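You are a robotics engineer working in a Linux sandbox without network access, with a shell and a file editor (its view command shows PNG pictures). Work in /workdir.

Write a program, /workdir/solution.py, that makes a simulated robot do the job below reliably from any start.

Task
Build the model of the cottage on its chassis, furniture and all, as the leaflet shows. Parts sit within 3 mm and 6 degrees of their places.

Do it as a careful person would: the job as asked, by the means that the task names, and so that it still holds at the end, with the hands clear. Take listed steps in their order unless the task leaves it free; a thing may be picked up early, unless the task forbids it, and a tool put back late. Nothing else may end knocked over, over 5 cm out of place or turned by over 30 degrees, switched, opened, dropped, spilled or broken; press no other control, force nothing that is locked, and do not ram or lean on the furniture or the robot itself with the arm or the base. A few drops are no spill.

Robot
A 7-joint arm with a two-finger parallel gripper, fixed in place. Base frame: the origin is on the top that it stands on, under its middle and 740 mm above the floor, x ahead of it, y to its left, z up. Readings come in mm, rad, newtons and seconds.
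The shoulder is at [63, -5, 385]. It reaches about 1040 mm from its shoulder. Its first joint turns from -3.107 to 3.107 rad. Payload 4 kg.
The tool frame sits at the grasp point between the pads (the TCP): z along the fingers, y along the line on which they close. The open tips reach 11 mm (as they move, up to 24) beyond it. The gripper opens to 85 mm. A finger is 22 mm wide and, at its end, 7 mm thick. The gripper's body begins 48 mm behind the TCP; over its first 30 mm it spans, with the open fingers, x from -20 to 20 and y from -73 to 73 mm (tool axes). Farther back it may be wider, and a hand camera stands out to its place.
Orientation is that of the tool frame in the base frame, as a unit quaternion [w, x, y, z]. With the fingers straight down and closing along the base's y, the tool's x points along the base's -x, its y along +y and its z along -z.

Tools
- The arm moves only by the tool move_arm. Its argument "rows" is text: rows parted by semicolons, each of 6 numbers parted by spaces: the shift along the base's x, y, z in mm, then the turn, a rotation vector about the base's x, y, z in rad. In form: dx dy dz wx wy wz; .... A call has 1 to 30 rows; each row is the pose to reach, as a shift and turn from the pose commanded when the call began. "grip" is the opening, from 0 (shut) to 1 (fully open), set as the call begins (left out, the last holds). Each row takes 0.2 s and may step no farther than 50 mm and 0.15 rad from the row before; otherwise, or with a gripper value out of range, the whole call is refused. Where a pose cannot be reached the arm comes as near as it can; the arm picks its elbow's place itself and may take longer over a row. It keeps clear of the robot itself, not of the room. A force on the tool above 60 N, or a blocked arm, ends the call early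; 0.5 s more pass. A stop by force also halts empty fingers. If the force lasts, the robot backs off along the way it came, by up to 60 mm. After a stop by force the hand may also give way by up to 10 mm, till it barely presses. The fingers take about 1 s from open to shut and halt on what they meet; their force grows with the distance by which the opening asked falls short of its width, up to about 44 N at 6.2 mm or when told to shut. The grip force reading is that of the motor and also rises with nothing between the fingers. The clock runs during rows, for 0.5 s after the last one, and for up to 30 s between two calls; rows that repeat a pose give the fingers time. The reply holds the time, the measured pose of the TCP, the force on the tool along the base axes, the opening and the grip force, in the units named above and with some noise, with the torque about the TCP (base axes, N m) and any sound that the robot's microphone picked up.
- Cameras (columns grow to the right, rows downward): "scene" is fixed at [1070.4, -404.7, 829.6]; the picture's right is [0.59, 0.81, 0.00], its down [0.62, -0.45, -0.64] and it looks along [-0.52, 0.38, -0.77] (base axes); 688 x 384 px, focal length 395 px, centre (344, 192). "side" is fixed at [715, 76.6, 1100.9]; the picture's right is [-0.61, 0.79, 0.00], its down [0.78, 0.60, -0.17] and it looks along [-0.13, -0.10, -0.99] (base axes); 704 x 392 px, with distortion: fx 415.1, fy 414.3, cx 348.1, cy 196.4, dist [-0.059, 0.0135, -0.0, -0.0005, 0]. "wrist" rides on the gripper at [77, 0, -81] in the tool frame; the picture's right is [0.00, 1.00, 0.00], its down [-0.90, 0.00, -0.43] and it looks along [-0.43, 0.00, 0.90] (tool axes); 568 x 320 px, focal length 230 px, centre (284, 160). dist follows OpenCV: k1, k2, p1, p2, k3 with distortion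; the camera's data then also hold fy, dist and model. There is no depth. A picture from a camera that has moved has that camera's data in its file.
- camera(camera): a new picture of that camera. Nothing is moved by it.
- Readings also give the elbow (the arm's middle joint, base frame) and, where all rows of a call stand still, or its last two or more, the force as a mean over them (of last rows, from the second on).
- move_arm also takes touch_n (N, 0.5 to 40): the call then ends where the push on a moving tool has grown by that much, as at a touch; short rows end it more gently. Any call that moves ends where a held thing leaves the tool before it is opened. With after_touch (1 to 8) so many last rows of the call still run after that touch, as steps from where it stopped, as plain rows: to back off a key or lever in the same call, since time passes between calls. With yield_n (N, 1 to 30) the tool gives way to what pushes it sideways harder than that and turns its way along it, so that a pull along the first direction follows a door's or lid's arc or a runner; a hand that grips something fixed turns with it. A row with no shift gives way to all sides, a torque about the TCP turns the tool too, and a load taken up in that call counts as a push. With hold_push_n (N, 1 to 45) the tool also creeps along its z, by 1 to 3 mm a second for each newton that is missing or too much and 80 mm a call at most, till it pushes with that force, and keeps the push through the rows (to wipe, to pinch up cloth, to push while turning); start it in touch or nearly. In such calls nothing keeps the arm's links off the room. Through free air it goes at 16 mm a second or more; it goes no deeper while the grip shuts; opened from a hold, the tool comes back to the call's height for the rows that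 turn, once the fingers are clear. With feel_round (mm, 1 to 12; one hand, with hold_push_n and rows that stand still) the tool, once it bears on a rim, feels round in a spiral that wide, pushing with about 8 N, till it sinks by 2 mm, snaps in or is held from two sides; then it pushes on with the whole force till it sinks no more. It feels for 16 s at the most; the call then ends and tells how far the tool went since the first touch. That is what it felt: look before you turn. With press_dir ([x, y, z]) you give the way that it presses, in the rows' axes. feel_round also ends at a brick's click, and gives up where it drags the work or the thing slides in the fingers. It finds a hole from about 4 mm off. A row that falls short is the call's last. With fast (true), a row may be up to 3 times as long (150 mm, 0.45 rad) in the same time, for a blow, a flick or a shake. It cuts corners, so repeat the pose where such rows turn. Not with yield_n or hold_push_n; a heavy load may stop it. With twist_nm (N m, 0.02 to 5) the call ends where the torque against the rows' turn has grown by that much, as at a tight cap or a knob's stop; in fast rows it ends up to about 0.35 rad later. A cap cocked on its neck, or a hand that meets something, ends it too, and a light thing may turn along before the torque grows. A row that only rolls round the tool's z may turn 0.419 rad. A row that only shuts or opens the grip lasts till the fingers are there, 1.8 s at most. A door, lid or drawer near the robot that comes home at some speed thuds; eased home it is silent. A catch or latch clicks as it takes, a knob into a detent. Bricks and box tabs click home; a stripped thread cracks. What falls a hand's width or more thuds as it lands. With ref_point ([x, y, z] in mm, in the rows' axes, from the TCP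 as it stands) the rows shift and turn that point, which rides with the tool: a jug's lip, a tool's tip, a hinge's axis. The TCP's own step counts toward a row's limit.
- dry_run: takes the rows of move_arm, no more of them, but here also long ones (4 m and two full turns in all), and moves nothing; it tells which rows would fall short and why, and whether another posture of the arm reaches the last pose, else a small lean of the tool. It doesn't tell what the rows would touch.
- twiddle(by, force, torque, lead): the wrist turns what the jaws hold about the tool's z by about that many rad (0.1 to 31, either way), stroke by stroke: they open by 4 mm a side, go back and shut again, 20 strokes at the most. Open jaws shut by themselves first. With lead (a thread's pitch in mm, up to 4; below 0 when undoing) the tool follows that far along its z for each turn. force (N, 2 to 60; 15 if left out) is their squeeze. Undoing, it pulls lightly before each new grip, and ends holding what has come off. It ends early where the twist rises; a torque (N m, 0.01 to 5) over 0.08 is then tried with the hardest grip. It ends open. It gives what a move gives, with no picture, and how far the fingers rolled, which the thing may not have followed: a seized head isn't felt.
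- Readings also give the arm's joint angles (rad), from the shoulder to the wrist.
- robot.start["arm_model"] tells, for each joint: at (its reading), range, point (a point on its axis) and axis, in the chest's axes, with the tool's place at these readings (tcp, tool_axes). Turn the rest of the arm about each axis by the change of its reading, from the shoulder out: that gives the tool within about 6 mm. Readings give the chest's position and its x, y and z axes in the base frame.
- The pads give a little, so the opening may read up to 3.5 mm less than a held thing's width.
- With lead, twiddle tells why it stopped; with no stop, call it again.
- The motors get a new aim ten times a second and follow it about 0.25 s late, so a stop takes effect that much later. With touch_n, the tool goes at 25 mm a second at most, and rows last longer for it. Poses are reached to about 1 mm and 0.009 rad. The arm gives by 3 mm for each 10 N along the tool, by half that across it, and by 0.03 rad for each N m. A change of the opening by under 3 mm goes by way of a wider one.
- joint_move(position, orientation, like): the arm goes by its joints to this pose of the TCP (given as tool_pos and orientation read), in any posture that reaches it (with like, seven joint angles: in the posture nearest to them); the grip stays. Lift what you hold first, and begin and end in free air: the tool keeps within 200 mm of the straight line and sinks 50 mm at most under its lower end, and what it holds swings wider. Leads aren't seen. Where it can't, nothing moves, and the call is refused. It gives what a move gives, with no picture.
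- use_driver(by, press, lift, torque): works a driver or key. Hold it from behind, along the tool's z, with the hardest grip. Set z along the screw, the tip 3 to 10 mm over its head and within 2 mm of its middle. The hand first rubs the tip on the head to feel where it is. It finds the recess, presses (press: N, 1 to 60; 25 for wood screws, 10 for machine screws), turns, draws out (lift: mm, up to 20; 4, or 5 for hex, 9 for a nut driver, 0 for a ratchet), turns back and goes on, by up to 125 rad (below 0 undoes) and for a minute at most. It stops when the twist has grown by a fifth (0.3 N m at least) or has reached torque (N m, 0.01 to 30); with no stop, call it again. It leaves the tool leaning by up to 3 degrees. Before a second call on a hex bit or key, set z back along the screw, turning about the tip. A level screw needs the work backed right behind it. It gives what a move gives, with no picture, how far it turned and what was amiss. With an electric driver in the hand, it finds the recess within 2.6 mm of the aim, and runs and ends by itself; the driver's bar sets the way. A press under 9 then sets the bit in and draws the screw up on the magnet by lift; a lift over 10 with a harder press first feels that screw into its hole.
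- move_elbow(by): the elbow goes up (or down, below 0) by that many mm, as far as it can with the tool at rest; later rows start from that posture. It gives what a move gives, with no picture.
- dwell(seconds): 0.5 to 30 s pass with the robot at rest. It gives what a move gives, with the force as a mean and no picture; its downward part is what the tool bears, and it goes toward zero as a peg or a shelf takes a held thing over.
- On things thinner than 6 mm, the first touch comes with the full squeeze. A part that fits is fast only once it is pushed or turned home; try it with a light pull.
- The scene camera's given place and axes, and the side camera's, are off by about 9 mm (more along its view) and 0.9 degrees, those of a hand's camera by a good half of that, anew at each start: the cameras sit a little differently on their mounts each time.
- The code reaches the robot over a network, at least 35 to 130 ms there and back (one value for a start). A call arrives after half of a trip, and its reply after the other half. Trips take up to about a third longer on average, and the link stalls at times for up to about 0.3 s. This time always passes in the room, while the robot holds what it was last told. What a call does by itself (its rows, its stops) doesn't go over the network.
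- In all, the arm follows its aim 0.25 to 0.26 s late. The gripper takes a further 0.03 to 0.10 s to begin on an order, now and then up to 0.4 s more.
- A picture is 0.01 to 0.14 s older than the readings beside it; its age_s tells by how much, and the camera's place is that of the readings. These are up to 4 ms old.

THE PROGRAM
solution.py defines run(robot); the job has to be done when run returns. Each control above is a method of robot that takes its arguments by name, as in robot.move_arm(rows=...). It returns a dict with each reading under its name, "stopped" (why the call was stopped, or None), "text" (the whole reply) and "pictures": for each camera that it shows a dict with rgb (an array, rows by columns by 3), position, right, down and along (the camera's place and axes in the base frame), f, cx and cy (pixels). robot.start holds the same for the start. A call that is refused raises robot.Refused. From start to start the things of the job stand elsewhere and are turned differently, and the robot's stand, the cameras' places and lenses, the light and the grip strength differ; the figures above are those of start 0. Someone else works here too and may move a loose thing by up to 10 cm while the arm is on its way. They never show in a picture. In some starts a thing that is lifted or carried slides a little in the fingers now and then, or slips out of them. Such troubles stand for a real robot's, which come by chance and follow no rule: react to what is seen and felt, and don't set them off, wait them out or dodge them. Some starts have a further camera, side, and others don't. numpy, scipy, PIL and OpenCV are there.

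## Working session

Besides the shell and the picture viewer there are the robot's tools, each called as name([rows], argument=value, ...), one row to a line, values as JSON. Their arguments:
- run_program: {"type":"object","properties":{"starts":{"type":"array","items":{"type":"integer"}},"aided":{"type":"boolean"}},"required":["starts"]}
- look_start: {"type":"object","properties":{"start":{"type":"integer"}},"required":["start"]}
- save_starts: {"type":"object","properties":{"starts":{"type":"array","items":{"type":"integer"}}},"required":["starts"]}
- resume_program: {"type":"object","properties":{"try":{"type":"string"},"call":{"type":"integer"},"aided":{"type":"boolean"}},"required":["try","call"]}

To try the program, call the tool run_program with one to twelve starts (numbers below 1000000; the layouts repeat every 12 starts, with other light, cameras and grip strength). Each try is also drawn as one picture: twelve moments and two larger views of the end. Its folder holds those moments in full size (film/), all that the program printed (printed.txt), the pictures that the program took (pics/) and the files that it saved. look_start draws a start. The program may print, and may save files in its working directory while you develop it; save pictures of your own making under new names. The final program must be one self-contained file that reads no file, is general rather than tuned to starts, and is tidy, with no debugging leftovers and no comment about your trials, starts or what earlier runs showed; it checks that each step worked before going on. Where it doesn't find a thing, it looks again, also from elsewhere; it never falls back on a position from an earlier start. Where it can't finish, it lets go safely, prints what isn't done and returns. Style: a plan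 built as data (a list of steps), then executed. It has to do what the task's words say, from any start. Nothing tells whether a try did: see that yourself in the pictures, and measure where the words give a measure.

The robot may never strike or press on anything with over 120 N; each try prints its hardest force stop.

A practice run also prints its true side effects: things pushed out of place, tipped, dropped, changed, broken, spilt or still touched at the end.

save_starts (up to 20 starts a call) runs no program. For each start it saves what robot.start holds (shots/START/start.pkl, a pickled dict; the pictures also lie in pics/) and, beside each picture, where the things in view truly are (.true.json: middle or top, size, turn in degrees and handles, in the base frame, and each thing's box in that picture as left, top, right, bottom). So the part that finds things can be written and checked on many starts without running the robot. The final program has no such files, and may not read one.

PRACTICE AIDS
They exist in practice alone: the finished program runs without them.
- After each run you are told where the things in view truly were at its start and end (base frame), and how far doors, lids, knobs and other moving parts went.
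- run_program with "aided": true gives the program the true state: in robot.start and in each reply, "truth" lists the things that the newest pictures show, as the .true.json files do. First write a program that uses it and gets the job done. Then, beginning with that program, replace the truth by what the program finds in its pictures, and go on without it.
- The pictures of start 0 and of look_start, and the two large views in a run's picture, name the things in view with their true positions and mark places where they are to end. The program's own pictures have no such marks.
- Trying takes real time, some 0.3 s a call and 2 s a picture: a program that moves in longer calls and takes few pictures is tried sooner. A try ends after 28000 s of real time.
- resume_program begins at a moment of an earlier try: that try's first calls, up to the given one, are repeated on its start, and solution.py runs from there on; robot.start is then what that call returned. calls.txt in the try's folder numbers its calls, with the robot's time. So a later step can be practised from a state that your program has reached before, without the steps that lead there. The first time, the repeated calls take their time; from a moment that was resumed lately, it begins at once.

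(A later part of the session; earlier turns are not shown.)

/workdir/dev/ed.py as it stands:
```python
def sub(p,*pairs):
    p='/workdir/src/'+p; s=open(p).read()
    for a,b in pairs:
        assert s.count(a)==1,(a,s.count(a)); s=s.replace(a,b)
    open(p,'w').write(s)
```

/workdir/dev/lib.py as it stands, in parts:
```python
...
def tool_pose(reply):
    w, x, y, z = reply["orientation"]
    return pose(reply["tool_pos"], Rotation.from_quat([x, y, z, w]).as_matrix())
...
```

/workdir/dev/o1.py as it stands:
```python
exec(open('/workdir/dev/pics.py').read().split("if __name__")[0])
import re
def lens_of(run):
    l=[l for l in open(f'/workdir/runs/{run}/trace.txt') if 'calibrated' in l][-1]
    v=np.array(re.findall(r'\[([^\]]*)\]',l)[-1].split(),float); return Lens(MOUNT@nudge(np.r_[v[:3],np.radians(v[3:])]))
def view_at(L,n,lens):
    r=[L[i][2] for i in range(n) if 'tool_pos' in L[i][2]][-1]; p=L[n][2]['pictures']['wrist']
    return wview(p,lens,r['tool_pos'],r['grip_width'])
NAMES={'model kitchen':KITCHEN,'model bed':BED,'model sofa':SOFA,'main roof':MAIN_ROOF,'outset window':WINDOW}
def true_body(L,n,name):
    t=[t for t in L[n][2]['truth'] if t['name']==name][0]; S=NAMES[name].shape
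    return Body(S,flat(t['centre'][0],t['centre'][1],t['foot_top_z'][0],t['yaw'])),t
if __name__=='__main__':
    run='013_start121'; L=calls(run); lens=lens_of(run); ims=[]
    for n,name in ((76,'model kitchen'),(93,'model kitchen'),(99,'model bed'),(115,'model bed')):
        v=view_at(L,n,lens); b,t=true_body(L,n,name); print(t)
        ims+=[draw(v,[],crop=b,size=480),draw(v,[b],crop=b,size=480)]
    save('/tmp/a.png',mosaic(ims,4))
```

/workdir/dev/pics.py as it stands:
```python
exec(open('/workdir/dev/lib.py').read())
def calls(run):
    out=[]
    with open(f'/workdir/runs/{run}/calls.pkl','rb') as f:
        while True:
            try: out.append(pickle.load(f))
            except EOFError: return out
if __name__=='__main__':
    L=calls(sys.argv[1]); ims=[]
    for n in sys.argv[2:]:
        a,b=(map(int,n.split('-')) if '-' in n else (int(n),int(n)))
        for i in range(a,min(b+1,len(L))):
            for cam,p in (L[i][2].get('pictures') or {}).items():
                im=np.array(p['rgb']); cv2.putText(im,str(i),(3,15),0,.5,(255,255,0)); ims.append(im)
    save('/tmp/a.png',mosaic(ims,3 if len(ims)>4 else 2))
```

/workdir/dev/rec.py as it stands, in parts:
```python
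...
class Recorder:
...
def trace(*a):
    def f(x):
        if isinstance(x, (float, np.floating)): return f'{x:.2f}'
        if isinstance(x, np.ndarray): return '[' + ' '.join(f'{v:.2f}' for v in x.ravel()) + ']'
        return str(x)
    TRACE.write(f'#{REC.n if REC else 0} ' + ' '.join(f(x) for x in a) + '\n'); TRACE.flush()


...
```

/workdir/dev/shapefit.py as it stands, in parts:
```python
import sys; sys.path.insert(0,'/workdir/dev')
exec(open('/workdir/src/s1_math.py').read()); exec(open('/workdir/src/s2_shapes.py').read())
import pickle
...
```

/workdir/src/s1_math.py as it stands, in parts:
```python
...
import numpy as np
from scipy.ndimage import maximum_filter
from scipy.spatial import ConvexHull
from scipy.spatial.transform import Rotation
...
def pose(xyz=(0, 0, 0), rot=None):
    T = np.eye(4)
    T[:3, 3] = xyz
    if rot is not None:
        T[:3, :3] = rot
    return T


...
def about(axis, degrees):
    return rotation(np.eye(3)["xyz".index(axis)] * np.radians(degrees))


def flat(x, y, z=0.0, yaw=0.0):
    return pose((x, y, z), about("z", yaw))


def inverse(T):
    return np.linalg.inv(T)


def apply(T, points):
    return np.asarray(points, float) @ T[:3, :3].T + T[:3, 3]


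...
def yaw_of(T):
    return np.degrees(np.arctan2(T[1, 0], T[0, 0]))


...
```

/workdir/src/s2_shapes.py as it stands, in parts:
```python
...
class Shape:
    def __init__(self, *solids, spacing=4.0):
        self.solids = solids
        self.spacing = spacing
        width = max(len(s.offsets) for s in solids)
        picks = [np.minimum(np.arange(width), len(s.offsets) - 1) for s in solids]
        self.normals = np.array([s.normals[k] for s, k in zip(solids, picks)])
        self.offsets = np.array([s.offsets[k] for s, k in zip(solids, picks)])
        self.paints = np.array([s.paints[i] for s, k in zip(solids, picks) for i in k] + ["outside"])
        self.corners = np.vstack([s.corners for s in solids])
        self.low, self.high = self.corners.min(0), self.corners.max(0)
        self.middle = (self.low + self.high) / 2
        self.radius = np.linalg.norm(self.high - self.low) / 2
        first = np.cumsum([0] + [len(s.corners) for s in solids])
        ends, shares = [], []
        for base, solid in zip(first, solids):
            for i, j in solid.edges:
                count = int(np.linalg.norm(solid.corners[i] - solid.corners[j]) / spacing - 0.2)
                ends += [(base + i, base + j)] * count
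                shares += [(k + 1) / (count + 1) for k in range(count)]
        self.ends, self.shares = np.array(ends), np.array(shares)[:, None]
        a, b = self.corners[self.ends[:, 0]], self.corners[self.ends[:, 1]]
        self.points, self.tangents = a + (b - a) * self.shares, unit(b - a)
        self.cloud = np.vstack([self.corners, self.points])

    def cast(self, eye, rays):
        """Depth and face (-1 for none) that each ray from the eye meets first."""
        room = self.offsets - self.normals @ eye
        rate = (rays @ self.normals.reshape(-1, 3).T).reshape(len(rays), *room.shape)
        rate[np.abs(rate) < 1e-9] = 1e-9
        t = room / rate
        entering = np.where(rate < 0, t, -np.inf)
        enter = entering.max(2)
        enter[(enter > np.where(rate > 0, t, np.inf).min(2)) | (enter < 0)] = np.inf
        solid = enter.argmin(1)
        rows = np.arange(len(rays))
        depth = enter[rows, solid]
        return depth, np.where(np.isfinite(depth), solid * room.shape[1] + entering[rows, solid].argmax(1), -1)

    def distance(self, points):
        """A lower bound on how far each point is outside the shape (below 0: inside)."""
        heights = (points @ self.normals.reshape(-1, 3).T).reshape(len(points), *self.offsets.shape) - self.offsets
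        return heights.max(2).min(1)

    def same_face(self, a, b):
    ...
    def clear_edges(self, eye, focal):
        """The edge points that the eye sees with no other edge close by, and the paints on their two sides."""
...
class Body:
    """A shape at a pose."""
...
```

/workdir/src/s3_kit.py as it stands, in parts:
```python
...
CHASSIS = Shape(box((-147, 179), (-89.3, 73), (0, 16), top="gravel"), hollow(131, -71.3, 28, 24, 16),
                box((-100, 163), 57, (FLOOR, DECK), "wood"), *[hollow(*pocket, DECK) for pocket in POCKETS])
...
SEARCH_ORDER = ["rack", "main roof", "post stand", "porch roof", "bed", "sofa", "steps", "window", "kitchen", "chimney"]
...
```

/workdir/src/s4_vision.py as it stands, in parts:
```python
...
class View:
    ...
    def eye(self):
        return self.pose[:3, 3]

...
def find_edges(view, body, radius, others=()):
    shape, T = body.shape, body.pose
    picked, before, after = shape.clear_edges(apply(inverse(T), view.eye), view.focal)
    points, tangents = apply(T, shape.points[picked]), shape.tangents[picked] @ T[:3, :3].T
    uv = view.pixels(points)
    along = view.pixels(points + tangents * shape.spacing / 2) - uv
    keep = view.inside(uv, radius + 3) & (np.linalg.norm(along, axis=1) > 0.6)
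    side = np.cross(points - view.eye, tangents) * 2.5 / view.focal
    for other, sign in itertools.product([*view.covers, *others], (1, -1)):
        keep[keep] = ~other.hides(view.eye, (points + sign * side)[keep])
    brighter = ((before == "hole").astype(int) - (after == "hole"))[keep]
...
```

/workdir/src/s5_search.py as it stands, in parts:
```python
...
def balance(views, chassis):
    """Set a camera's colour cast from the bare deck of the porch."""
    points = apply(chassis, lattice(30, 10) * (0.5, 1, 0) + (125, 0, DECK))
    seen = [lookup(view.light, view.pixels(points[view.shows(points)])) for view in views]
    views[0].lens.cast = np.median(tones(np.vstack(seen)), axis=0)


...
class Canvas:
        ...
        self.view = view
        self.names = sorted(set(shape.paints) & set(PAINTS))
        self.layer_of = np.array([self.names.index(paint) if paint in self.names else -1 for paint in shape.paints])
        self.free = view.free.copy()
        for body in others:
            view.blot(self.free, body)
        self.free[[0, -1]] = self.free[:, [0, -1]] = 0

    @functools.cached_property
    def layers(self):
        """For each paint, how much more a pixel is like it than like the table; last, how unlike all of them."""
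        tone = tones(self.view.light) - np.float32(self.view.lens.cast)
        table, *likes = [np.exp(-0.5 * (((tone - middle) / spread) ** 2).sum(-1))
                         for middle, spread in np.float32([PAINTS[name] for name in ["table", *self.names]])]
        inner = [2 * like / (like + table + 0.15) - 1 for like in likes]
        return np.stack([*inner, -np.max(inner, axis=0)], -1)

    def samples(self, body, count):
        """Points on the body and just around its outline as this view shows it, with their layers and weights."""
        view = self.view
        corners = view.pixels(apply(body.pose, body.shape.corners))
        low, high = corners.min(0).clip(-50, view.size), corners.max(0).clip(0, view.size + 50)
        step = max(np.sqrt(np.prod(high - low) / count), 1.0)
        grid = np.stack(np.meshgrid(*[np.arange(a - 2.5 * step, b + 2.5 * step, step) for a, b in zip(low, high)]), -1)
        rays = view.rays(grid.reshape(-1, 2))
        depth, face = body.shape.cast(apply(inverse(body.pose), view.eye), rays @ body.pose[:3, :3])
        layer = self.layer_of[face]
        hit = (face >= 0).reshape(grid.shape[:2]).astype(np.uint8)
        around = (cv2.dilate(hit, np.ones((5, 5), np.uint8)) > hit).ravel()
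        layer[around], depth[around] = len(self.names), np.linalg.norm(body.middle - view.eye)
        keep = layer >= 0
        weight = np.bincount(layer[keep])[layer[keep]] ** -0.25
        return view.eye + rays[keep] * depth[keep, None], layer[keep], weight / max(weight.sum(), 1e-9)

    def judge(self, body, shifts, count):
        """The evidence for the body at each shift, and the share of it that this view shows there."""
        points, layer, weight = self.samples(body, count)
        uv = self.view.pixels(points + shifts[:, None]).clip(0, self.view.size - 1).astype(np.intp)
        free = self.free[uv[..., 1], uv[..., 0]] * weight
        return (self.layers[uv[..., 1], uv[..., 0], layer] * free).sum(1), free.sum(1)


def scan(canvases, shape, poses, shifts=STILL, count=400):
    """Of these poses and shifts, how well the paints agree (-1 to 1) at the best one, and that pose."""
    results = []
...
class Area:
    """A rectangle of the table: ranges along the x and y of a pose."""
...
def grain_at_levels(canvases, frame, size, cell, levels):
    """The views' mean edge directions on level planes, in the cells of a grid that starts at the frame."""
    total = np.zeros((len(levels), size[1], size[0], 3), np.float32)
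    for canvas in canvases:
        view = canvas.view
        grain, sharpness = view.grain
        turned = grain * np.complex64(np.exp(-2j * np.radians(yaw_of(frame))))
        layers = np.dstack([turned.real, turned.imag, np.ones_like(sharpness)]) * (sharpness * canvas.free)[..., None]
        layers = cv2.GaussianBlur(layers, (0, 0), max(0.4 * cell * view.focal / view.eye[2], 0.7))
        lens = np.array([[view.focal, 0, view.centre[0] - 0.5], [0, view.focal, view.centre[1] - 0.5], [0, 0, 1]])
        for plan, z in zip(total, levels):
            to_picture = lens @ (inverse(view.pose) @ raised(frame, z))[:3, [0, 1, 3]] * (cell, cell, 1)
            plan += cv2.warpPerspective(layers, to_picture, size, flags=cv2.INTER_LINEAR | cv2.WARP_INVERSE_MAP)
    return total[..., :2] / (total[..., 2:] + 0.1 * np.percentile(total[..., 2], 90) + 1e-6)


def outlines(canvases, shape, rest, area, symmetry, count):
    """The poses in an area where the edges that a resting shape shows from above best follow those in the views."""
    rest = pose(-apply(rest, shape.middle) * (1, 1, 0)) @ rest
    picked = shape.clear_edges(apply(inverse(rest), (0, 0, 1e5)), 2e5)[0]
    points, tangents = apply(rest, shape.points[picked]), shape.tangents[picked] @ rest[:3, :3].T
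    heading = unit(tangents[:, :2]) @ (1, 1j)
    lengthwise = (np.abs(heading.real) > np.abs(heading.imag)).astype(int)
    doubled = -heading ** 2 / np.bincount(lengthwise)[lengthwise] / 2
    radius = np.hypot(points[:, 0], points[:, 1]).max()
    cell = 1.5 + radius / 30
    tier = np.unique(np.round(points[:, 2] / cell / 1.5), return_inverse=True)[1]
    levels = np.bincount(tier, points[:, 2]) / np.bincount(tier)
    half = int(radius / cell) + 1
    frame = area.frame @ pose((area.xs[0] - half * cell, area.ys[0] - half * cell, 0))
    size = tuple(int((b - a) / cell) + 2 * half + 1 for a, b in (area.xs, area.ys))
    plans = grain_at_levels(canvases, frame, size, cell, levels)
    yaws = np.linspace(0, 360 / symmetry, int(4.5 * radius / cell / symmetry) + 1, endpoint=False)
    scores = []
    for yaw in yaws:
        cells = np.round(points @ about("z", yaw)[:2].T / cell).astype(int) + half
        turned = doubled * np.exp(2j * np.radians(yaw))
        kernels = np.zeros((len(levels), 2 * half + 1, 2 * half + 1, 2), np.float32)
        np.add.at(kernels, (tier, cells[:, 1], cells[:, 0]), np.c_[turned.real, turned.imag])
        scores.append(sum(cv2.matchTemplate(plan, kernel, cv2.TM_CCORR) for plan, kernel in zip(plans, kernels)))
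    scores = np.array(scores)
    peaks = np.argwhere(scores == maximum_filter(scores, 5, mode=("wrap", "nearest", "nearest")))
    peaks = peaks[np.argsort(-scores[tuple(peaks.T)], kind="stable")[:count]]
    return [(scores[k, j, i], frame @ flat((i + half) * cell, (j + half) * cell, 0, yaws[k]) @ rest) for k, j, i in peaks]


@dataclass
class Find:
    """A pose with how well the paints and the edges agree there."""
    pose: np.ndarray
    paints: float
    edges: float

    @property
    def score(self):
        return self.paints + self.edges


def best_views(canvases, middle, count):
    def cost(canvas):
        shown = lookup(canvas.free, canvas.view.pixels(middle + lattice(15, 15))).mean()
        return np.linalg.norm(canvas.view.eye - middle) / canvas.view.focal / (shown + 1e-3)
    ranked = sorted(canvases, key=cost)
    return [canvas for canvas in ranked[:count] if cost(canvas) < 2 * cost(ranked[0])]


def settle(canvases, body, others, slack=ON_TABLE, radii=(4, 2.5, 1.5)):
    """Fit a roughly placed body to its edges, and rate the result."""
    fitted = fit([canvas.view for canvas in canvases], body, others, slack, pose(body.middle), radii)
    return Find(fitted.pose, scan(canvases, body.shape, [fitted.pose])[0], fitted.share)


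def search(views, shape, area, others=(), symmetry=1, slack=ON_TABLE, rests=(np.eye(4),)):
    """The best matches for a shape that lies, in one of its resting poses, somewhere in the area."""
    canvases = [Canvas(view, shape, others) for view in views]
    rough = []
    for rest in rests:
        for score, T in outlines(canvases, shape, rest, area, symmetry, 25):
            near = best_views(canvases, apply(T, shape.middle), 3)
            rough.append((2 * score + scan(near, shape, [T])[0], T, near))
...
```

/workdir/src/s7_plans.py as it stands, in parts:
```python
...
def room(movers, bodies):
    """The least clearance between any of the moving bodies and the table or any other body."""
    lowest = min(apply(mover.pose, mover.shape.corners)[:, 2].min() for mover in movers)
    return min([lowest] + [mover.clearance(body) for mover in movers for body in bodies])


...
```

```bash
cd /workdir; for d in runs/014_*; do echo $d $(stat -c %y $d/trace.txt | cut -c6-19) $(stat -c %y $d/calls.pkl | cut -c6-19) $(tail -1 $d/trace.txt | cut -c1-60); done; ps aux --sort=-%cpu | head -4 | cut -c1-200; grep -E 'locate|leaflet|calibrated' runs/014_start136/trace.txt | cut -c1-120; tail -22 runs/014_start136/trace.txt | cut -c1-100
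```

```text
runs/014_start132 12-21 19:38:45 12-21 19:38:47 #566 sits [0.50 0.63 0.66] 20 [0.01 -0.03 9.61 -0.88 -0.35 -
runs/014_start133 12-21 20:00:50 12-21 20:00:52 #528 sits [0.23 0.18 0.12] 53 [-0.36 0.25 -1.85 0.42 0.82 0.
runs/014_start134 12-21 20:16:08 12-21 20:16:09 #792 truth []
runs/014_start135 12-21 19:33:12 12-21 19:33:14 #484 sits [0.63 0.68 0.58] 45 [-0.13 0.12 4.94 0.60 0.37 -0.
runs/014_start136 12-22 01:40:21 12-21 19:31:10 #433 TROUBLE there is no way to take hold of it chest axes:
runs/014_start137 12-21 20:47:56 12-21 20:47:57 #1095 truth []
runs/014_start138 12-21 19:28:46 12-21 19:28:47 #491 sits [0.44 0.37 0.24] 31 [-0.03 -0.01 -0.55 -0.25 -0.11
runs/014_start139 12-21 19:32:30 12-21 19:32:32 #550 sits [0.51 0.49 0.35] 18 [-0.02 0.09 -0.52 0.64 0.20 0.
runs/014_start140 12-21 19:32:14 12-21 19:32:16 #527 sits [0.62 0.61 0.42] 31 [0.00 0.12 -0.23 0.05 0.05 -0.
runs/014_start141 12-21 19:17:06 12-21 19:16:55 #121 locate window 0.12 0.38 0.42 [365.82 -364.68 0.00] -71.
runs/014_start142 12-21 19:50:23 12-21 19:50:24 #679 sits [0.26 0.28 0.24] 51 [-0.20 0.01 3.55 0.35 1.02 -0.
runs/014_start143 12-21 19:37:10 12-21 19:37:11 #565 sits [0.51 0.59 0.56] 44 [-0.16 0.05 5.00 0.47 -0.51 0.
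USER       PID %CPU %MEM    VSZ   RSS TTY      STAT START   TIME COMMAND
agent     4061  4.7  0.0   5760  3108 ?        S    02:33   0:00 bash /dev/fd/3
root         1  0.4  0.3  67744 13312 ?        S<Ll Dec21   2:36 /process_api --firecracker-init --addr 0.0.0.0:2024 --max-ws-buffer-size 32768 --block-local-connections --log-vsock-port 5002 --contro
#14 calibrated 0.94 [292.13 348.08 0.00] 95.89 [-3.01 2.70 1.58 0.18 0.41 -0.04]
#16 leaflet 0.86 [147.35 119.18 0.00] -8.00
#37 locate rack 0.36 0.57 0.32 [396.63 52.06 0.00] 94.96 10
#39 locate rack 0.40 0.62 0.35 [396.73 51.86 0.00] 94.95 11
#39 locate main roof 0.40 0.51 0.71 [291.06 687.02 0.00] 96.83 11
#41 locate main roof 0.42 0.53 0.71 [291.13 687.11 0.00] 96.91 12
#43 locate main roof 0.43 0.49 0.72 [291.54 687.44 0.00] 97.13 13
#45 locate main roof 0.47 0.54 0.84 [291.87 687.73 0.00] 97.05 14
#47 locate main roof 0.47 0.56 0.93 [291.95 687.60 0.00] 97.05 15
#47 locate post stand 0.60 0.78 0.32 [433.18 638.66 0.00] 100.64 15
#47 locate porch roof 0.72 0.60 1.25 [300.49 616.24 0.00] 95.66 15
#49 locate porch roof 0.70 0.55 1.23 [300.50 616.33 0.00] 95.49 16
#51 locate porch roof 0.69 0.49 1.16 [300.45 616.39 0.00] 95.23 17
#53 locate porch roof 0.64 0.53 1.13 [436.81 773.45 0.00] -146.69 18
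#55 locate porch roof 0.63 0.45 1.03 [299.65 614.99 0.00] 96.85 19
#55 locate bed 0.28 0.67 0.22 [447.80 245.61 0.00] 156.05 19
#55 locate sofa 0.60 0.66 0.82 [446.63 344.35 0.00] -145.84 19
#55 locate steps 0.58 0.62 0.72 [498.73 498.56 0.00] -69.49 19
#55 locate window 0.14 0.54 0.52 [444.88 416.57 0.00] 59.80 19
#57 locate window 0.17 0.59 0.37 [444.53 416.10 0.00] 59.96 20
#59 locate window 0.18 0.39 0.49 [442.26 412.33 0.00] 60.93 21
#61 locate window 0.17 0.42 0.45 [442.01 411.81 0.00] 59.95 22
#63 locate window 0.17 0.42 0.45 [441.99 411.81 0.00] 59.98 23
#63 locate kitchen 0.21 0.58 0.31 [515.43 411.17 0.00] 98.02 23
#65 locate kitchen 0.21 0.49 0.31 [515.42 411.20 0.00] 97.99 24
#67 locate kitchen 0.21 0.41 0.29 [515.37 411.41 0.00] 98.00 25
#69 locate kitchen 0.22 0.44 0.31 [515.50 411.29 0.00] 97.93 26
#71 locate kitchen 0.20 0.41 0.32 [515.38 411.43 0.00] 97.90 27
#71 locate chimney 0.24 0.65 0.38 [454.10 567.65 0.00] 174.34 27
#73 locate chimney 0.30 0.64 0.38 [453.93 567.64 0.00] 174.96 28
#75 locate chimney 0.35 0.61 0.38 [453.95 567.49 0.00] 175.00 29
#95 locate window 0.17 0.56 -0.04 [444.67 416.13 0.00] 59.14 10
#97 locate window 0.20 0.56 0.20 [444.85 416.26 0.00] 59.76 11
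#99 locate window 0.22 0.58 0.30 [444.90 416.19 0.00] 59.72 12
#101 locate window 0.21 0.58 0.35 [444.97 416.14 0.00] 59.67 13
#103 locate window 0.22 0.57 0.35 [445.00 416.15 0.00] 59.70 14
#419 lifted True 23.40 [0.2, 1.0, -1.0]
#420 hold 0.43 0.45 114 [-0.77 -0.14 1.20 0.10 0.18 -0.16] true [-0.30 0.10 0.50 0.20 0.00]
#421 travel 180 6 True
#422 hold 0.59 0.63 115 [-0.41 -0.05 1.27 0.15 -0.48 -0.26] true [-0.50 -0.10 0.40 0.20 0.00]
#422 sight chassis 0.59 459 -0.03 [-0.02 0.57 0.00 0.00 0.00 0.02]
#425 hold 0.60 0.63 115 [-0.45 -0.02 1.34 0.16 -0.43 -0.30] true [-0.50 0.50 0.60 0.20 0.00]
#425 sight chassis 0.56 437 -0.02 [0.16 -0.08 0.00 0.00 0.00 -0.05]
#427 down [0.18 -0.62 0.20 0.08 -0.09 -0.23] True
#428 push 0 [0.55 -0.95 0.10 0.08 -0.09 -0.23] 
#429 hold 0.52 0.55 95 [2.36 0.03 -5.38 0.06 -4.64 -0.08] true [-0.60 -0.50 0.10 0.20 0.00]
#429 sits [0.59 0.38 0.45] 54 [-0.04 -0.24 -0.22 0.43 0.76 -0.47] true [-0.10 -0.50 0.00 0.10 0.00]
#433 sight chassis 0.58 623 0.03 [-0.15 -0.07 0.00 0.00 0.00 0.06]
#433 sits [0.87 0.80 0.44] 80 [0.32 0.82 -0.54 3.40 0.01 -0.07] true [0.00 -0.50 0.00 0.00 2.00]
#433 ===== porch roof 1036.60
#433 TROUBLE there is no way to take hold of it chest axes: [[1.0, 0.0, 0.0], [0.0, 1.0, 0.0], [0.0,
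#433 TROUBLE there is no way to take hold of it chest axes: [[1.0, 0.0, 0.0], [0.0, 1.0, 0.0], [0.0,
#433 TROUBLE there is no way to take hold of it chest axes: [[1.0, 0.0, 0.0], [0.0, 1.0, 0.0], [0.0,
#433 TROUBLE there is no way to take hold of it chest axes: [[1.0, 0.0, 0.0], [0.0, 1.0, 0.0], [0.0,
#433 TROUBLE there is no way to take hold of it chest axes: [[1.0, 0.0, 0.0], [0.0, 1.0, 0.0], [0.0,
#433 ===== main roof 1036.60
#433 TROUBLE there is no way to take hold of it chest axes: [[1.0, 0.0, 0.0], [0.0, 1.0, 0.0], [0.0,
#433 TROUBLE there is no way to take hold of it chest axes: [[1.0, 0.0, 0.0], [0.0, 1.0, 0.0], [0.0,
```

```bash
cd /workdir
t() { awk -v a=$2 -v b=$3 '{n=substr($1,2)+0} n>=a && n<=b' runs/$1/trace.txt | cut -c1-${4:-150}; }; t 014_start134 313 326; echo; t 014_start135 66 84; echo; t 014_start143 198 214; python - <<'EOF'
exec(open('/workdir/dev/pics.py').read().split("if __name__")[0])
for run,a,b in (('014_start134',318,321),('014_start135',74,78),('014_start143',206,209)):
    L=calls(run)
    for n in range(a,b+1):
        k,kw,r=L[n]
        if 'tool_pos' in r: print(run[-3:],n,k,len(kw.get('rows','').split(';')),r['time_s'],r['tool_pos'],r['grip_width'],r['grip_force'],r['ft_force'],[l for l in r['text'].split('\n') if 'sound' in l or 'heard' in l])
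EOF
```

```text
#314 travel 120 11 True
#315 sight post stand 0.81 113 0.47 [0.35 -0.13 0.00 0.00 0.00 0.12]
#318 grip True [0.54 0.17 -0.05 0.08 0.14 0.02] 9.80 10
#319 hold 0.57 0.61 43 [-0.08 0.07 -0.83 -0.00 -2.06 0.00] true [-0.10 -0.40 -0.00 0.70 0.00]
#321 SHORT stopped in row 6: the held thing left the tool; the commanded pose is now the measured one
#321 lifted False 0.10 [-0.6, 0.0, 0.3]
#322 TROUBLE it left the fingers stopped in row 6: the held thing left the tool; the commanded pose is now the measured one

#66 locate kitchen 0.05 0.58 0.29 [171.66 -371.78 0.00] 84.98 25
#67 travel 120 6 True
#68 locate kitchen 0.13 0.60 0.29 [171.72 -371.75 0.00] 84.97 26
#68 locate chimney 0.37 0.83 0.37 [440.76 -339.87 0.00] 100.35 26
#68 ===== sofa 354.50
#68 plan 0.00 20 0 [0.00 0.00 0.00] False
#70 travel 140 13 True
#71 sight sofa 0.71 73 0.44 [-0.31 0.08 0.00 0.00 0.00 0.93]
#73 grip True [0.21 -0.27 -0.84 0.10 0.06 -0.10] 20.10 20
#74 hold 0.56 0.64 54 [-0.40 0.39 0.39 -0.07 -1.06 0.00] true [-0.10 0.20 -0.80 -0.00 0.00]
#76 lifted True 20.10 [0.8, -0.2, -0.5]
#77 hold 0.59 0.62 55 [-0.42 0.46 0.37 -0.09 -0.36 0.01] true [-0.60 -0.20 -0.60 -0.00 0.00]
#78 travel 160 22 True
#79 TROUBLE it left the fingers
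#79 TROUBLE it left the fingers chest axes: [[1.0, 0.0, 0.0], [0.0, 1.0, 0.0], [0.0, 0.0, 1.0]]
#84 truth [{'name': 'model sofa', 'centre': [264.0, -278.0, 54.0], 'size': [46.0, 20.0, 33.0], 'yaw': 90.0, 'tilt': 54, 'foot_top_z': [36.0, 72.0]}]
#84 ===== kitchen 392.10
#84 plan 0.00 59.50 0 [0.00 0.00 0.00] False

#198 sight chassis 0.81 842 0.24 [0.11 -0.01 0.00 0.00 0.00 -0.00]
#198 sits [0.85 0.77 0.67] 102 [-0.17 0.55 0.04 0.15 0.32 0.25] true [0.50 -0.30 0.00 0.10 0.00]
#198 ===== end wall 603.40
#198 plan 10.00 6 0 [0.00 0.00 0.00] False
#200 travel 120 14 True
#201 sight rack 0.69 391 0.31 [-0.23 -0.35 0.00 0.00 0.00 0.04]
#204 grip True [-0.21 -0.12 0.10 -0.09 0.17 -0.04] 6.10 6
#205 hold 0.55 0.68 30 [-1.05 0.31 -0.37 0.01 0.58 -0.03] true [-0.30 -0.40 -1.10 0.20 0.00]
#207 lifted True 6.10 [0.2, 0.0, -0.3]
#208 hold 0.67 0.74 29 [-0.46 0.23 -0.25 0.01 -0.01 -0.14] true [-0.20 -0.50 -0.10 0.20 0.00]
#209 SHORT stopped in row 7: the held thing left the tool; the commanded pose is now the measured one
#209 travel 200 13 False
#209 TROUBLE the arm was held up on its way
#209 TROUBLE the arm was held up on its way stopped in row 7: the held thing left the tool; the commanded pose is now the measured one
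#214 truth [{'name': 'notched wall', 'centre': [302.0, -642.0, 48.0], 'size': [190.0, 6.0, 78.0], 'yaw': 83.0, 'tilt': 8, 'foot_top_z': [9.0, 87.0]}, 
#214 ===== partition 623.70
#214 plan 20.00 6 0 [0.00 0.00 0.00] False
134 318 move_arm 1 668.6 [311.3, 185.1, 90.7] 9.8 31.9 [-0.6, 0.1, -0.3] []
134 320 move_arm 5 670.3 [310.4, 184.8, 105.4] 9.8 32.0 [0.7, -1.0, 0.5] []
134 321 move_arm 6 672.2 [311.0, 184.4, 153.6] 0.1 25.7 [-0.6, 0.0, 0.3] []
135 75 move_arm 5 380.9 [507.6, -138.7, 53.3] 20.1 42.8 [0.2, -0.1, 0.1] []
135 76 move_arm 6 382.8 [506.6, -139.4, 100.5] 20.1 42.5 [0.8, -0.2, -0.5] []
135 78 move_arm 27 389.1 [267.1, -278.0, 93.7] 5.9 41.0 [0.0, -0.6, 0.1] []
143 206 move_arm 5 616.9 [354.3, -703.6, 103.0] 6.1 40.1 [0.3, -0.1, 0.0] []
143 207 move_arm 5 618.5 [354.9, -703.0, 151.9] 6.1 40.5 [0.2, 0.0, -0.3] []
143 209 move_arm 16 620.8 [343.8, -624.6, 201.4] 0.0 33.1 [0.6, 0.3, -0.7] []
```

```bash
cd /workdir; t() { awk -v a=$2 -v b=$3 '{n=substr($1,2)+0} n>=a && n<=b' runs/014_start$1/trace.txt | grep -v travel | sed 's/\(\.[0-9]\)[0-9]\([] ]\)/\1\2/g' | sed 's/chest.*//' | cut -c1-${4:-125}; }; t 135 203 249; echo; t 137 306 327; echo; t 139 251 268
```

```text
#205 grip True [0.4 -0.0 -0.0 0.1 0.0 0.1] 6.0 6
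#206 hold 0.7 0.8 79 [1.0 0.5 -0.9 -0.1 0.3 0.2] true [0.9 0.4 -1.0 -0.1 0.0]
#208 lifted True 6.0 [-0.5, -0.2, 0.9]
#209 hold 0.7 0.6 105 [1.0 0.5 -3.7 0.4 4.0 -0.1] true [0.9 0.4 -0.4 -0.0 0.0]
#211 hold 0.7 0.7 58 [4.6 -0.0 -3.3 0.1 -1.5 0.2] true [-1.0 -0.2 5.0 -0.3 6.0]
#211 sight chassis 0.7 483 0.1 [-0.1 0.9 0.0 0.0 0.0 -0.0]
#214 hold 0.4 0.8 102 [2.4 0.7 -0.0 -0.2 -3.3 0.1] true [-0.7 -0.5 4.0 0.2 3.0]
#214 sight chassis 0.6 467 0.0 [0.0 0.0 0.0 0.0 0.0 -0.0]
#216 down [-0.4 -0.6 0.9 -0.0 0.1 0.0] True
#217 push 0 [-0.6 -0.9 0.7 -0.0 0.0 0.0] 
#218 hold 0.7 0.7 75 [1.1 0.1 -2.4 0.0 2.3 0.2] true [-0.7 -0.3 0.8 0.1 0.0]
#218 sits [0.8 0.8 0.6] 86 [0.1 0.3 -0.2 0.1 -0.3 -0.0] true [0.0 -1.2 0.0 0.2 0.0]
#222 sight chassis 0.7 595 0.0 [-0.3 -0.0 0.0 0.0 0.0 0.1]
#222 sits [0.8 0.8 0.8] 184 [0.3 0.7 0.9 0.3 -0.4 -0.2] true [0.3 -1.1 0.0 0.1 0.0]
#222 ===== long wall 605.70
#222 plan 0.0 6 0 [0.0 0.0 0.0] False
#225 sight rack 0.7 358 0.4 [-0.9 -0.4 0.0 0.0 0.0 0.0]
#227 grip True [-0.1 -0.2 -0.2 0.0 -0.1 0.1] 6.2 6
#228 hold 0.6 0.6 46 [-0.2 0.3 -2.6 -0.0 0.6 0.0] true [-0.0 -0.2 -1.0 -0.1 0.0]
#230 lifted True 6.2 [0.2, -0.7, -0.5]
#231 hold 0.7 0.7 45 [-0.3 0.5 -2.8 -0.0 1.0 -0.0] true [0.0 0.4 -0.6 -0.0 0.0]
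#234 hold 0.6 0.5 54 [-0.4 -0.0 -2.5 0.0 -0.2 0.1] true [-0.4 0.5 4.0 -0.1 0.0]
#234 sight chassis 0.7 469 0.0 [0.7 -1.0 0.0 0.0 0.0 -0.1]
#236 TROUBLE it met something on the way down
#240 hold 0.6 0.7 129 [-1.2 -0.3 -3.1 -0.0 1.1 0.1] true [0.2 0.1 7.0 -0.1 1.0]
#240 sight chassis 0.7 469 0.1 [-0.0 -0.1 0.0 0.0 0.0 -0.0]
#242 TROUBLE it met something on the way down
#246 hold 0.6 0.6 147 [-1.4 -0.3 -3.6 -0.0 3.0 0.0] true [0.4 0.5 6.9 -0.1 2.0]
#246 sight chassis 0.7 472 0.0 [-0.2 0.8 0.0 0.0 0.0 0.0]
#248 TROUBLE it met something on the way down
#249 TROUBLE it does not go into its place 

#308 down [-0.2 0.0 9.2 0.1 0.1 -0.1] True
#309 push 2.5 [-7.1 -0.1 4.3 0.1 1.0 -0.7] 
#310 push 4 [-13.7 -0.2 3.2 0.6 1.0 0.6] 
#314 hold 0.5 0.5 136 [-0.1 0.0 -2.8 0.0 0.8 0.0] true [2.7 -0.1 -3.0 -0.3 3.0]
#314 sight chassis 0.5 436 0.1 [-0.1 0.1 0.0 0.0 0.0 -0.0]
#317 hold 0.4 0.5 123 [-0.2 0.0 -4.2 0.0 1.6 -0.0] true [2.8 0.0 -2.6 -0.3 3.0]
#317 sight chassis 0.4 398 0.0 [-0.1 -0.2 0.0 0.0 0.0 0.0]
#319 down [0.2 -0.2 4.1 -0.1 -0.0 0.1] True
#320 push 0 [0.1 0.1 2.9 -0.1 0.2 0.1] 
#321 push 2.5 [-1.2 0.0 2.6 -0.1 -0.1 -0.6] 
#322 push 4 [-0.1 -2.0 1.6 0.1 -0.2 -2.6] 
#323 hold 0.0 0.4 35 [-0.0 -0.0 0.2 0.0 -8.4 -0.3] true [2.5 -0.1 -4.6 1.5 4.0]
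#323 sits [0.4 0.5 0.4] 68 [-0.7 1.3 6.2 2.5 1.2 -0.9] true [-3.2 -2.2 6.0 -1.3 4.0]
#327 sight chassis 0.5 591 0.1 [-0.0 1.3 0.0 0.0 0.0 -0.3]
#327 sits [0.8 0.7 0.5] 59 [-0.2 -0.3 -0.6 -0.6 0.3 -0.2] true [-4.0 0.1 6.0 0.1 3.0]
#327 ===== railing 832.50
#327 plan 0.0 6 0 [0.0 0.0 0.0] False

#251 hold 0.6 0.7 62 [0.8 0.2 -0.8 -0.0 0.1 -0.0] true [0.8 -0.4 -0.2 0.2 0.0]
#251 sight chassis 0.7 417 0.1 [-0.1 -0.1 0.0 0.0 0.0 -0.0]
#254 hold 0.6 0.6 62 [0.8 0.2 -0.8 0.0 0.1 -0.0] true [0.9 -0.1 -0.2 0.2 0.0]
#254 sight chassis 0.7 383 0.0 [-0.0 -0.1 0.0 0.0 0.0 -0.0]
#257 down [0.6 -0.0 3.6 0.0 0.2 0.2] True
#258 push 0 [0.1 -0.4 1.8 0.1 0.4 0.2] 
#259 hold 0.6 0.6 62 [1.5 0.2 -4.7 -0.0 0.3 -0.1] true [1.5 -0.1 -4.1 0.2 4.0]
#259 sits [0.6 0.6 0.6] 68 [0.0 0.0 9.3 0.2 -0.0 0.2] true [-1.1 -0.5 6.0 0.3 4.0]
#263 sight chassis 0.7 491 0.0 [-0.2 0.0 0.0 0.0 0.0 0.0]
#263 sits [0.7 0.7 0.8] 88 [-0.1 0.1 10.2 0.0 0.2 0.2] true [-0.9 -0.6 6.0 0.3 4.0]
#263 ===== long wall 639.60
#263 plan 5.0 6 0 [0.0 0.0 0.0] False
#266 sight rack 0.7 260 0.4 [-0.8 0.0 0.0 0.0 0.0 -0.0]
#268 grip True [0.3 0.0 0.1 0.1 0.0 -0.0] 6.1 6
```

```bash
cd /workdir; python dev/pics.py 014_start135 228 234 240 206 211 214 && cp /tmp/a.png /tmp/b.png; python dev/pics.py 014_start139 254 259 263
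```

```text
(no output)
```

View /tmp/b.png

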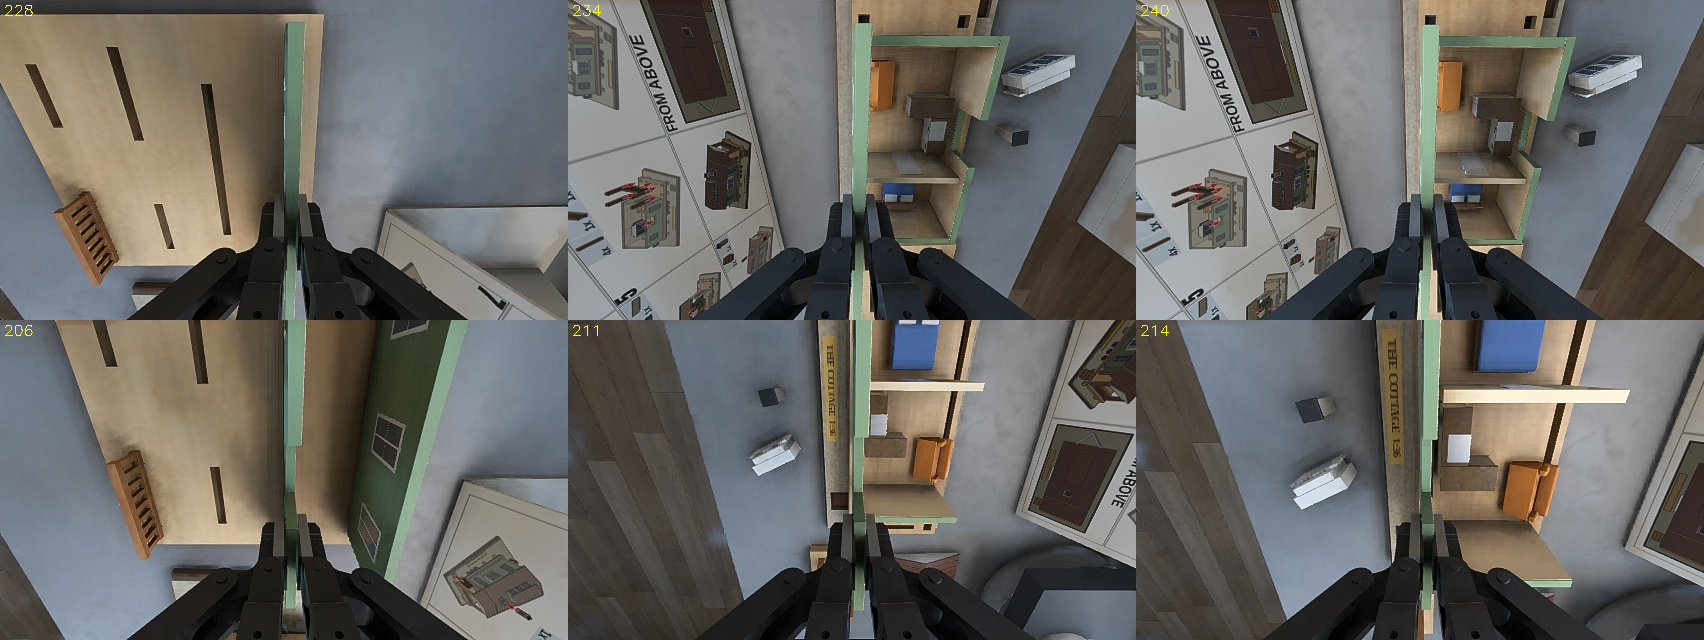

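```bash
cd /workdir; cat > dev/e4.py <<'EOF'
exec(open('/workdir/dev/pics.py').read().split("if __name__")[0])
import re,collections
def vecs(l): return [np.array(x.split(),float) for x in re.findall(r'\[([-\d. ]+)\]',l)]
R=collections.defaultdict(list)
for d in sorted(glob.glob(f'/workdir/runs/{sys.argv[1]}*')):
    run=d.split('/')[-1]; L=calls(run); cur=None
    for l in open(d+'/trace.txt'):
        w=l.split()
        if len(w)<2: continue
        if w[1]=='=====': step=' '.join(w[2:-1]); first=True
        elif w[1]=='down' and first:
            first=False; r=L[int(w[0][1:])][2]; m=np.array(r['moment'])@tool_pose(r)[:3,:3]
            v=vecs(l)[0]; cur=[f'{v[2]:.0f}'+(f'({v[0]:.1f},{v[1]:.1f})' if v[2]>2.5 and 'wall' in step else '')]; R[step.split()[0] if 'post' in step else step].append(cur)
        elif w[1]=='down': cur=None
        elif w[1]=='push' and cur is not None and float(cur[0].split('(')[0])>1.5: cur.append(('f' if w[2]!='0' else 'p')+f'{vecs(l)[0][2]:.0f}')
for k,v in R.items():
    print(k,'| direct',sum(len(c)==1 for c in v),'|',' '.join('>'.join(c) for c in v if len(c)>1))
EOF
python dev/e4.py 014
```

```text
sofa | direct 9 | 9>f-0
kitchen | direct 2 | 9>f-0 9>f-0 9>f-0 11>f-0 9>f-0 12>f2 9>f-0 9>f-0 13>f3>f2
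bed | direct 10 | 9>f0
entrance wall | direct 10 | 8(-0.6,-0.0)>f-1
end wall | direct 10 | 
partition | direct 7 | 8>f-1 9>f-0 9>f-1 13>f4>f4
notched wall | direct 6 | 8(-0.5,0.2)>f2>f-3 8(-0.1,-0.4)>f-1 4(0.7,-0.1)>p2 10(-0.5,-5.8)>f10>f10 8(0.0,-0.1)>f-2
long wall | direct 5 | 3(-0.2,-0.3)>p3>f3>f2 7(-0.2,0.3)>f-1 9(-0.3,0.0)>f4>f3 8(-0.3,-0.0)>f-1
railing | direct 6 | 8>f-1 12>f3>f2 9>f-1 8>f-1 12>f9>f6
post | direct 29 | 10>f0 9>f-1 9>f-0 9>f0 9>f-2 11>f1 9>f-1 9>f-1 9>f-1 9>f-1 8>f-1 9>f0 9>f0 9>f-1
window | direct 9 | 21>p12>f5>f4 38>f38>f38
porch roof | direct 9 | 
main roof | direct 4 | 6>f0 3>p3>f3>f3 3>p3>f-0
steps | direct 4 | 5>f1 6>f1 6>f1 6>f1
chimney | direct 4 | 9>f0 10>f0 2>p1 8>f-1
```

```bash
cd /workdir; git add -A >/dev/null; git commit -qm exec1; python - <<'EOF'
exec(open('/workdir/dev/ed.py').read())
sub('s1_math.py',('from scipy.ndimage import maximum_filter\n','from scipy import fft\n'))
sub('s2_shapes.py',
('''        self.normals = np.array([s.normals[k] for s, k in zip(solids, picks)])
        self.offsets = np.array([s.offsets[k] for s, k in zip(solids, picks)])
        self.paints = np.array([s.paints[i] for s, k in zip(solids, picks) for i in k] + ["outside"])
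''','''        self.normals = np.stack([s.normals[k] for s, k in zip(solids, picks)], 1).astype(np.float32)
        self.offsets = np.stack([s.offsets[k] for s, k in zip(solids, picks)], 1).astype(np.float32)
        self.paints = np.append(np.stack([np.array(s.paints)[k] for s, k in zip(solids, picks)], 1), "outside")
'''),
('''        room = self.offsets - self.normals @ eye
        rate = (rays @ self.normals.reshape(-1, 3).T).reshape(len(rays), *room.shape)
        rate[np.abs(rate) < 1e-9] = 1e-9
        t = room / rate
        entering = np.where(rate < 0, t, -np.inf)
        enter = entering.max(2)
        enter[(enter > np.where(rate > 0, t, np.inf).min(2)) | (enter < 0)] = np.inf
        solid = enter.argmin(1)
        rows = np.arange(len(rays))
        depth = enter[rows, solid]
        return depth, np.where(np.isfinite(depth), solid * room.shape[1] + entering[rows, solid].argmax(1), -1)
''','''        rate = self.along_normals(rays) + np.float32(1e-12)
        t = (self.offsets - self.normals @ np.float32(eye))[..., None] / rate
        entering = np.where(rate < 0, t, -np.inf)
        enter = entering.max(0)
        enter[(enter > np.where(rate > 0, t, np.inf).min(0)) | (enter < 0)] = np.inf
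        solid, each = enter.argmin(0), np.arange(len(rays))
        depth = enter[solid, each]
        return depth, np.where(np.isfinite(depth), entering[:, solid, each].argmax(0) * len(self.solids) + solid, -1)
'''),
('''    def cast(self, eye, rays):''','''    def along_normals(self, vectors):
        return (self.normals.reshape(-1, 3) @ np.float32(vectors).T).reshape(*self.offsets.shape, len(vectors))

    def cast(self, eye, rays):'''),
('''        heights = (points @ self.normals.reshape(-1, 3).T).reshape(len(points), *self.offsets.shape) - self.offsets
        return heights.max(2).min(1)
''','''        return (self.along_normals(points) - self.offsets[..., None]).max(0).min(0)
'''),
('''    @property
    def middle(self):
        return apply(self.pose, self.shape.middle)

    def distance(self, points):
        local = apply(inverse(self.pose), points)
        rough = np.maximum(self.shape.low - local, local - self.shape.high).max(1)
        near = rough < 30
        rough[near] = self.shape.distance(local[near])
        return rough

    def clearance(self, other):
        apart = np.linalg.norm(self.middle - other.middle) - self.shape.radius - other.shape.radius
        if apart > 30:
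            return apart
        return min(a.distance(apply(b.pose, b.shape.cloud)).min() for a, b in ((self, other), (other, self)))

    def hides(self, eye, points):
        """Which of the points this body hides from the eye."""
        reach = np.linalg.norm(points - eye, axis=1)
        rays = (points - eye) / reach[:, None]
        hidden = np.linalg.norm(np.cross(rays, self.middle - eye), axis=1) < self.shape.radius
        depth = self.shape.cast(apply(inverse(self.pose), eye), rays[hidden] @ self.pose[:3, :3])[0]
        hidden[hidden] = depth < reach[hidden] - 0.7
        return hidden
''','''    @functools.cached_property
    def middle(self):
        return apply(self.pose, self.shape.middle)

    @functools.cached_property
    def cloud(self):
        return apply(self.pose, self.shape.cloud)

    @functools.cached_property
    def bounds(self):
        corners = apply(self.pose, self.shape.corners)
        return corners.min(0), corners.max(0)

    def local(self, points):
        return (points - self.pose[:3, 3]) @ self.pose[:3, :3]

    def distance(self, points):
        local = self.local(points)
        rough = functools.reduce(np.maximum, np.maximum(self.shape.low - local, local - self.shape.high).T)
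        near = rough < 30
        rough[near] = self.shape.distance(local[near])
        return rough

    def clearance(self, other):
        apart = max(*(self.bounds[0] - other.bounds[1]), *(other.bounds[0] - self.bounds[1]))
        return apart if apart > 30 else min(self.distance(other.cloud).min(), other.distance(self.cloud).min())

    def hides(self, eye, points):
        """Which of the points this body hides from the eye."""
        reach = np.linalg.norm(points - eye, axis=1)
        rays, way = (points - eye) / reach[:, None], self.middle - eye
        hidden = (way @ way - (rays @ way) ** 2 < self.shape.radius ** 2) & (rays @ way - self.shape.radius < reach)
        if hidden.any():
            hidden[hidden] = self.shape.cast(self.local(eye), rays[hidden] @ self.pose[:3, :3])[0] < reach[hidden] - 0.7
        return hidden
'''))
sub('s5_search.py',
('''    half = int(radius / cell) + 1
    frame = area.frame @ pose((area.xs[0] - half * cell, area.ys[0] - half * cell, 0))
    size = tuple(int((b - a) / cell) + 2 * half + 1 for a, b in (area.xs, area.ys))
    plans = grain_at_levels(canvases, frame, size, cell, levels)
    yaws = np.linspace(0, 360 / symmetry, int(4.5 * radius / cell / symmetry) + 1, endpoint=False)
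    scores = []
    for yaw in yaws:
        cells = np.round(points @ about("z", yaw)[:2].T / cell).astype(int) + half
        turned = doubled * np.exp(2j * np.radians(yaw))
        kernels = np.zeros((len(levels), 2 * half + 1, 2 * half + 1, 2), np.float32)
        np.add.at(kernels, (tier, cells[:, 1], cells[:, 0]), np.c_[turned.real, turned.imag])
        scores.append(sum(cv2.matchTemplate(plan, kernel, cv2.TM_CCORR) for plan, kernel in zip(plans, kernels)))
    scores = np.array(scores)
    peaks = np.argwhere(scores == maximum_filter(scores, 5, mode=("wrap", "nearest", "nearest")))
    peaks = peaks[np.argsort(-scores[tuple(peaks.T)], kind="stable")[:count]]
    return [(scores[k, j, i], frame @ flat((i + half) * cell, (j + half) * cell, 0, yaws[k]) @ rest) for k, j, i in peaks]
''','''    half = int(radius / cell) + 1
    frame = area.frame @ pose((area.xs[0] - half * cell, area.ys[0] - half * cell, 0))
    across, down = [int((b - a) / cell) + 1 for a, b in (area.xs, area.ys)]
    size = tuple(fft.next_fast_len(n + 2 * half) for n in (across, down))
    spectra = fft.fft2(grain_at_levels(canvases, frame, size, cell, levels))
    yaws = np.linspace(0, 360 / symmetry, int(4.5 * radius / cell / symmetry) + 1, endpoint=False)
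    scores = []
    for yaw in yaws:
        cells = np.round(points @ about("z", yaw)[:2].T / cell)
        in_x, in_y = [np.exp(np.complex64(2j * np.pi * np.outer(at, fft.fftfreq(n)))) for at, n in zip(cells.T, size)]
        in_x *= np.conj(doubled * np.exp(2j * np.radians(yaw)))[:, None]
        product = sum(spectrum * (in_y[tier == k].T @ in_x[tier == k]) for k, spectrum in enumerate(spectra))
        scores.append(fft.ifft2(product).real[half:half + down, half:half + across])
    scores = np.array(scores)
    spread = np.array([cv2.dilate(score, np.ones((5, 5), np.uint8)) for score in scores])
    peaks = np.argwhere(scores == functools.reduce(np.maximum, (np.roll(spread, by, 0) for by in range(-2, 3))))
    peaks = peaks[np.argsort(-scores[tuple(peaks.T)], kind="stable")[:count]]
    return [(scores[k, j, i], frame @ flat((i + half) * cell, (j + half) * cell, 0, yaws[k]) @ rest) for k, j, i in peaks]
'''),
('''    return total[..., :2] / (total[..., 2:] + 0.1 * np.percentile(total[..., 2], 90) + 1e-6)''',
'''    return np.complex64((total[..., 0] + 1j * total[..., 1]) / (total[..., 2] + 0.1 * np.percentile(total[0, ..., 2], 90) + 1e-6))'''),
('body.shape.cast(apply(inverse(body.pose), view.eye), rays','body.shape.cast(body.local(view.eye), rays'))
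sub('s4_vision.py',('shape.clear_edges(apply(inverse(T), view.eye), view.focal)','shape.clear_edges(body.local(view.eye), view.focal)'))
sub('s7_plans.py',('lowest = min(apply(mover.pose, mover.shape.corners)[:, 2].min() for mover in movers)','lowest = min(mover.bounds[0][2] for mover in movers)'))
EOF
cat > dev/data.py <<'EOF'
exec(open('/workdir/dev/o1.py').read().split("if __name__")[0])
def vecs(l): return [np.array(x.split(),float) for x in re.findall(r'\[([-\d. ]+)\]',l)]
class Run:
    def __init__(s,run):
        s.name=run; s.L=calls(run); s.lens=lens_of(run); s.lines=[l.rstrip() for l in open(f'/workdir/runs/{run}/trace.txt')]
        l=[l for l in s.lines if 'calibrated' in l][-1]; s.ncal=int(l.split()[0][1:]); s.H=flat(*vecs(l)[0][:2],0,float(l.split(']')[1].split()[0]))
        s.cams=[n for n,(k,kw,r) in enumerate(s.L) if k=='camera' and kw['camera']=='wrist']
        balance([s.view(n) for n in s.cams if n<=s.ncal],s.H)
        s.first=int([l for l in s.lines if ' locate ' in l][0].split()[0][1:])
        l=[l for l in s.lines if ' leaflet ' in l][-1]; s.nleaf=int(l.split()[0][1:]); s.leaflet=s.H@flat(*vecs(l)[0][:2],0,float(l.split()[-1]))
        s.bench=Area(s.H,(-600,640),(-340,220))
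    def view(s,n): return view_at(s.L,n,s.lens)
    def survey(s): return [s.view(n) for n in s.cams if s.nleaf<n<=s.first]
    def at(s,step,tag):
        cur=None; out=[]
        for l in s.lines:
            w=l.split()
            if len(w)<2: continue
            if w[1]=='=====': cur=' '.join(w[2:-1])
            elif cur==step and w[1]==tag: out.append((int(w[0][1:]),l))
        return out
EOF
cat > dev/d2.py <<'EOF'
exec(open('/workdir/dev/data.py').read())
r=Run('014_start138'); V=r.survey(); known=[Body(CHASSIS,r.H)]
for n in SEARCH_ORDER:
    t=time.time(); f=search(V,SHAPES[n],r.bench,known,{'post stand':4,'chimney':4,'porch roof':2}.get(n,1))[0]; known.append(Body(SHAPES[n],f.pose))
    print(n,round(f.paints,2),round(f.edges,2),f.pose[:2,3],round(yaw_of(f.pose),1),round(time.time()-t,1))
EOF
export OPENBLAS_NUM_THREADS=1; python dev/d2.py; grep locate runs/014_start138/trace.txt | head -8
```

```text
#36 locate rack 0.44 0.75 0.40 [656.05 -363.38 0.00] 131.61 10
#36 locate main roof 0.29 0.76 0.87 [217.52 90.22 0.00] 138.67 10
#38 locate main roof 0.28 0.72 0.79 [217.48 90.22 0.00] 138.60 11
#40 locate main roof 0.30 0.71 0.75 [217.39 90.26 0.00] 138.51 12
#40 locate post stand 0.61 0.73 0.27 [347.73 159.10 0.00] 146.20 12
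#40 locate porch roof 0.57 0.53 0.90 [254.75 320.55 0.00] 158.66 12
#42 locate porch roof 0.61 0.62 0.90 [254.80 320.13 0.00] 158.52 13
#42 locate bed 0.29 0.71 0.23 [443.57 198.20 0.00] -121.35 13bash: git: command not found
bash: git: command not found
Traceback (most recent call last):
  File "/workdir/dev/d2.py", line 1, in <module>
    exec(open('/workdir/dev/data.py').read())
    ~~~~^^^^^^^^^^^^^^^^^^^^^^^^^^^^^^^^^^^^^
  File "<string>", line 1, in <module>
  File "<string>", line 1
    exec(open('/workdir/dev/pics.py').read().split("
                                                   ^
SyntaxError: unterminated string literal (detected at line 1)
```

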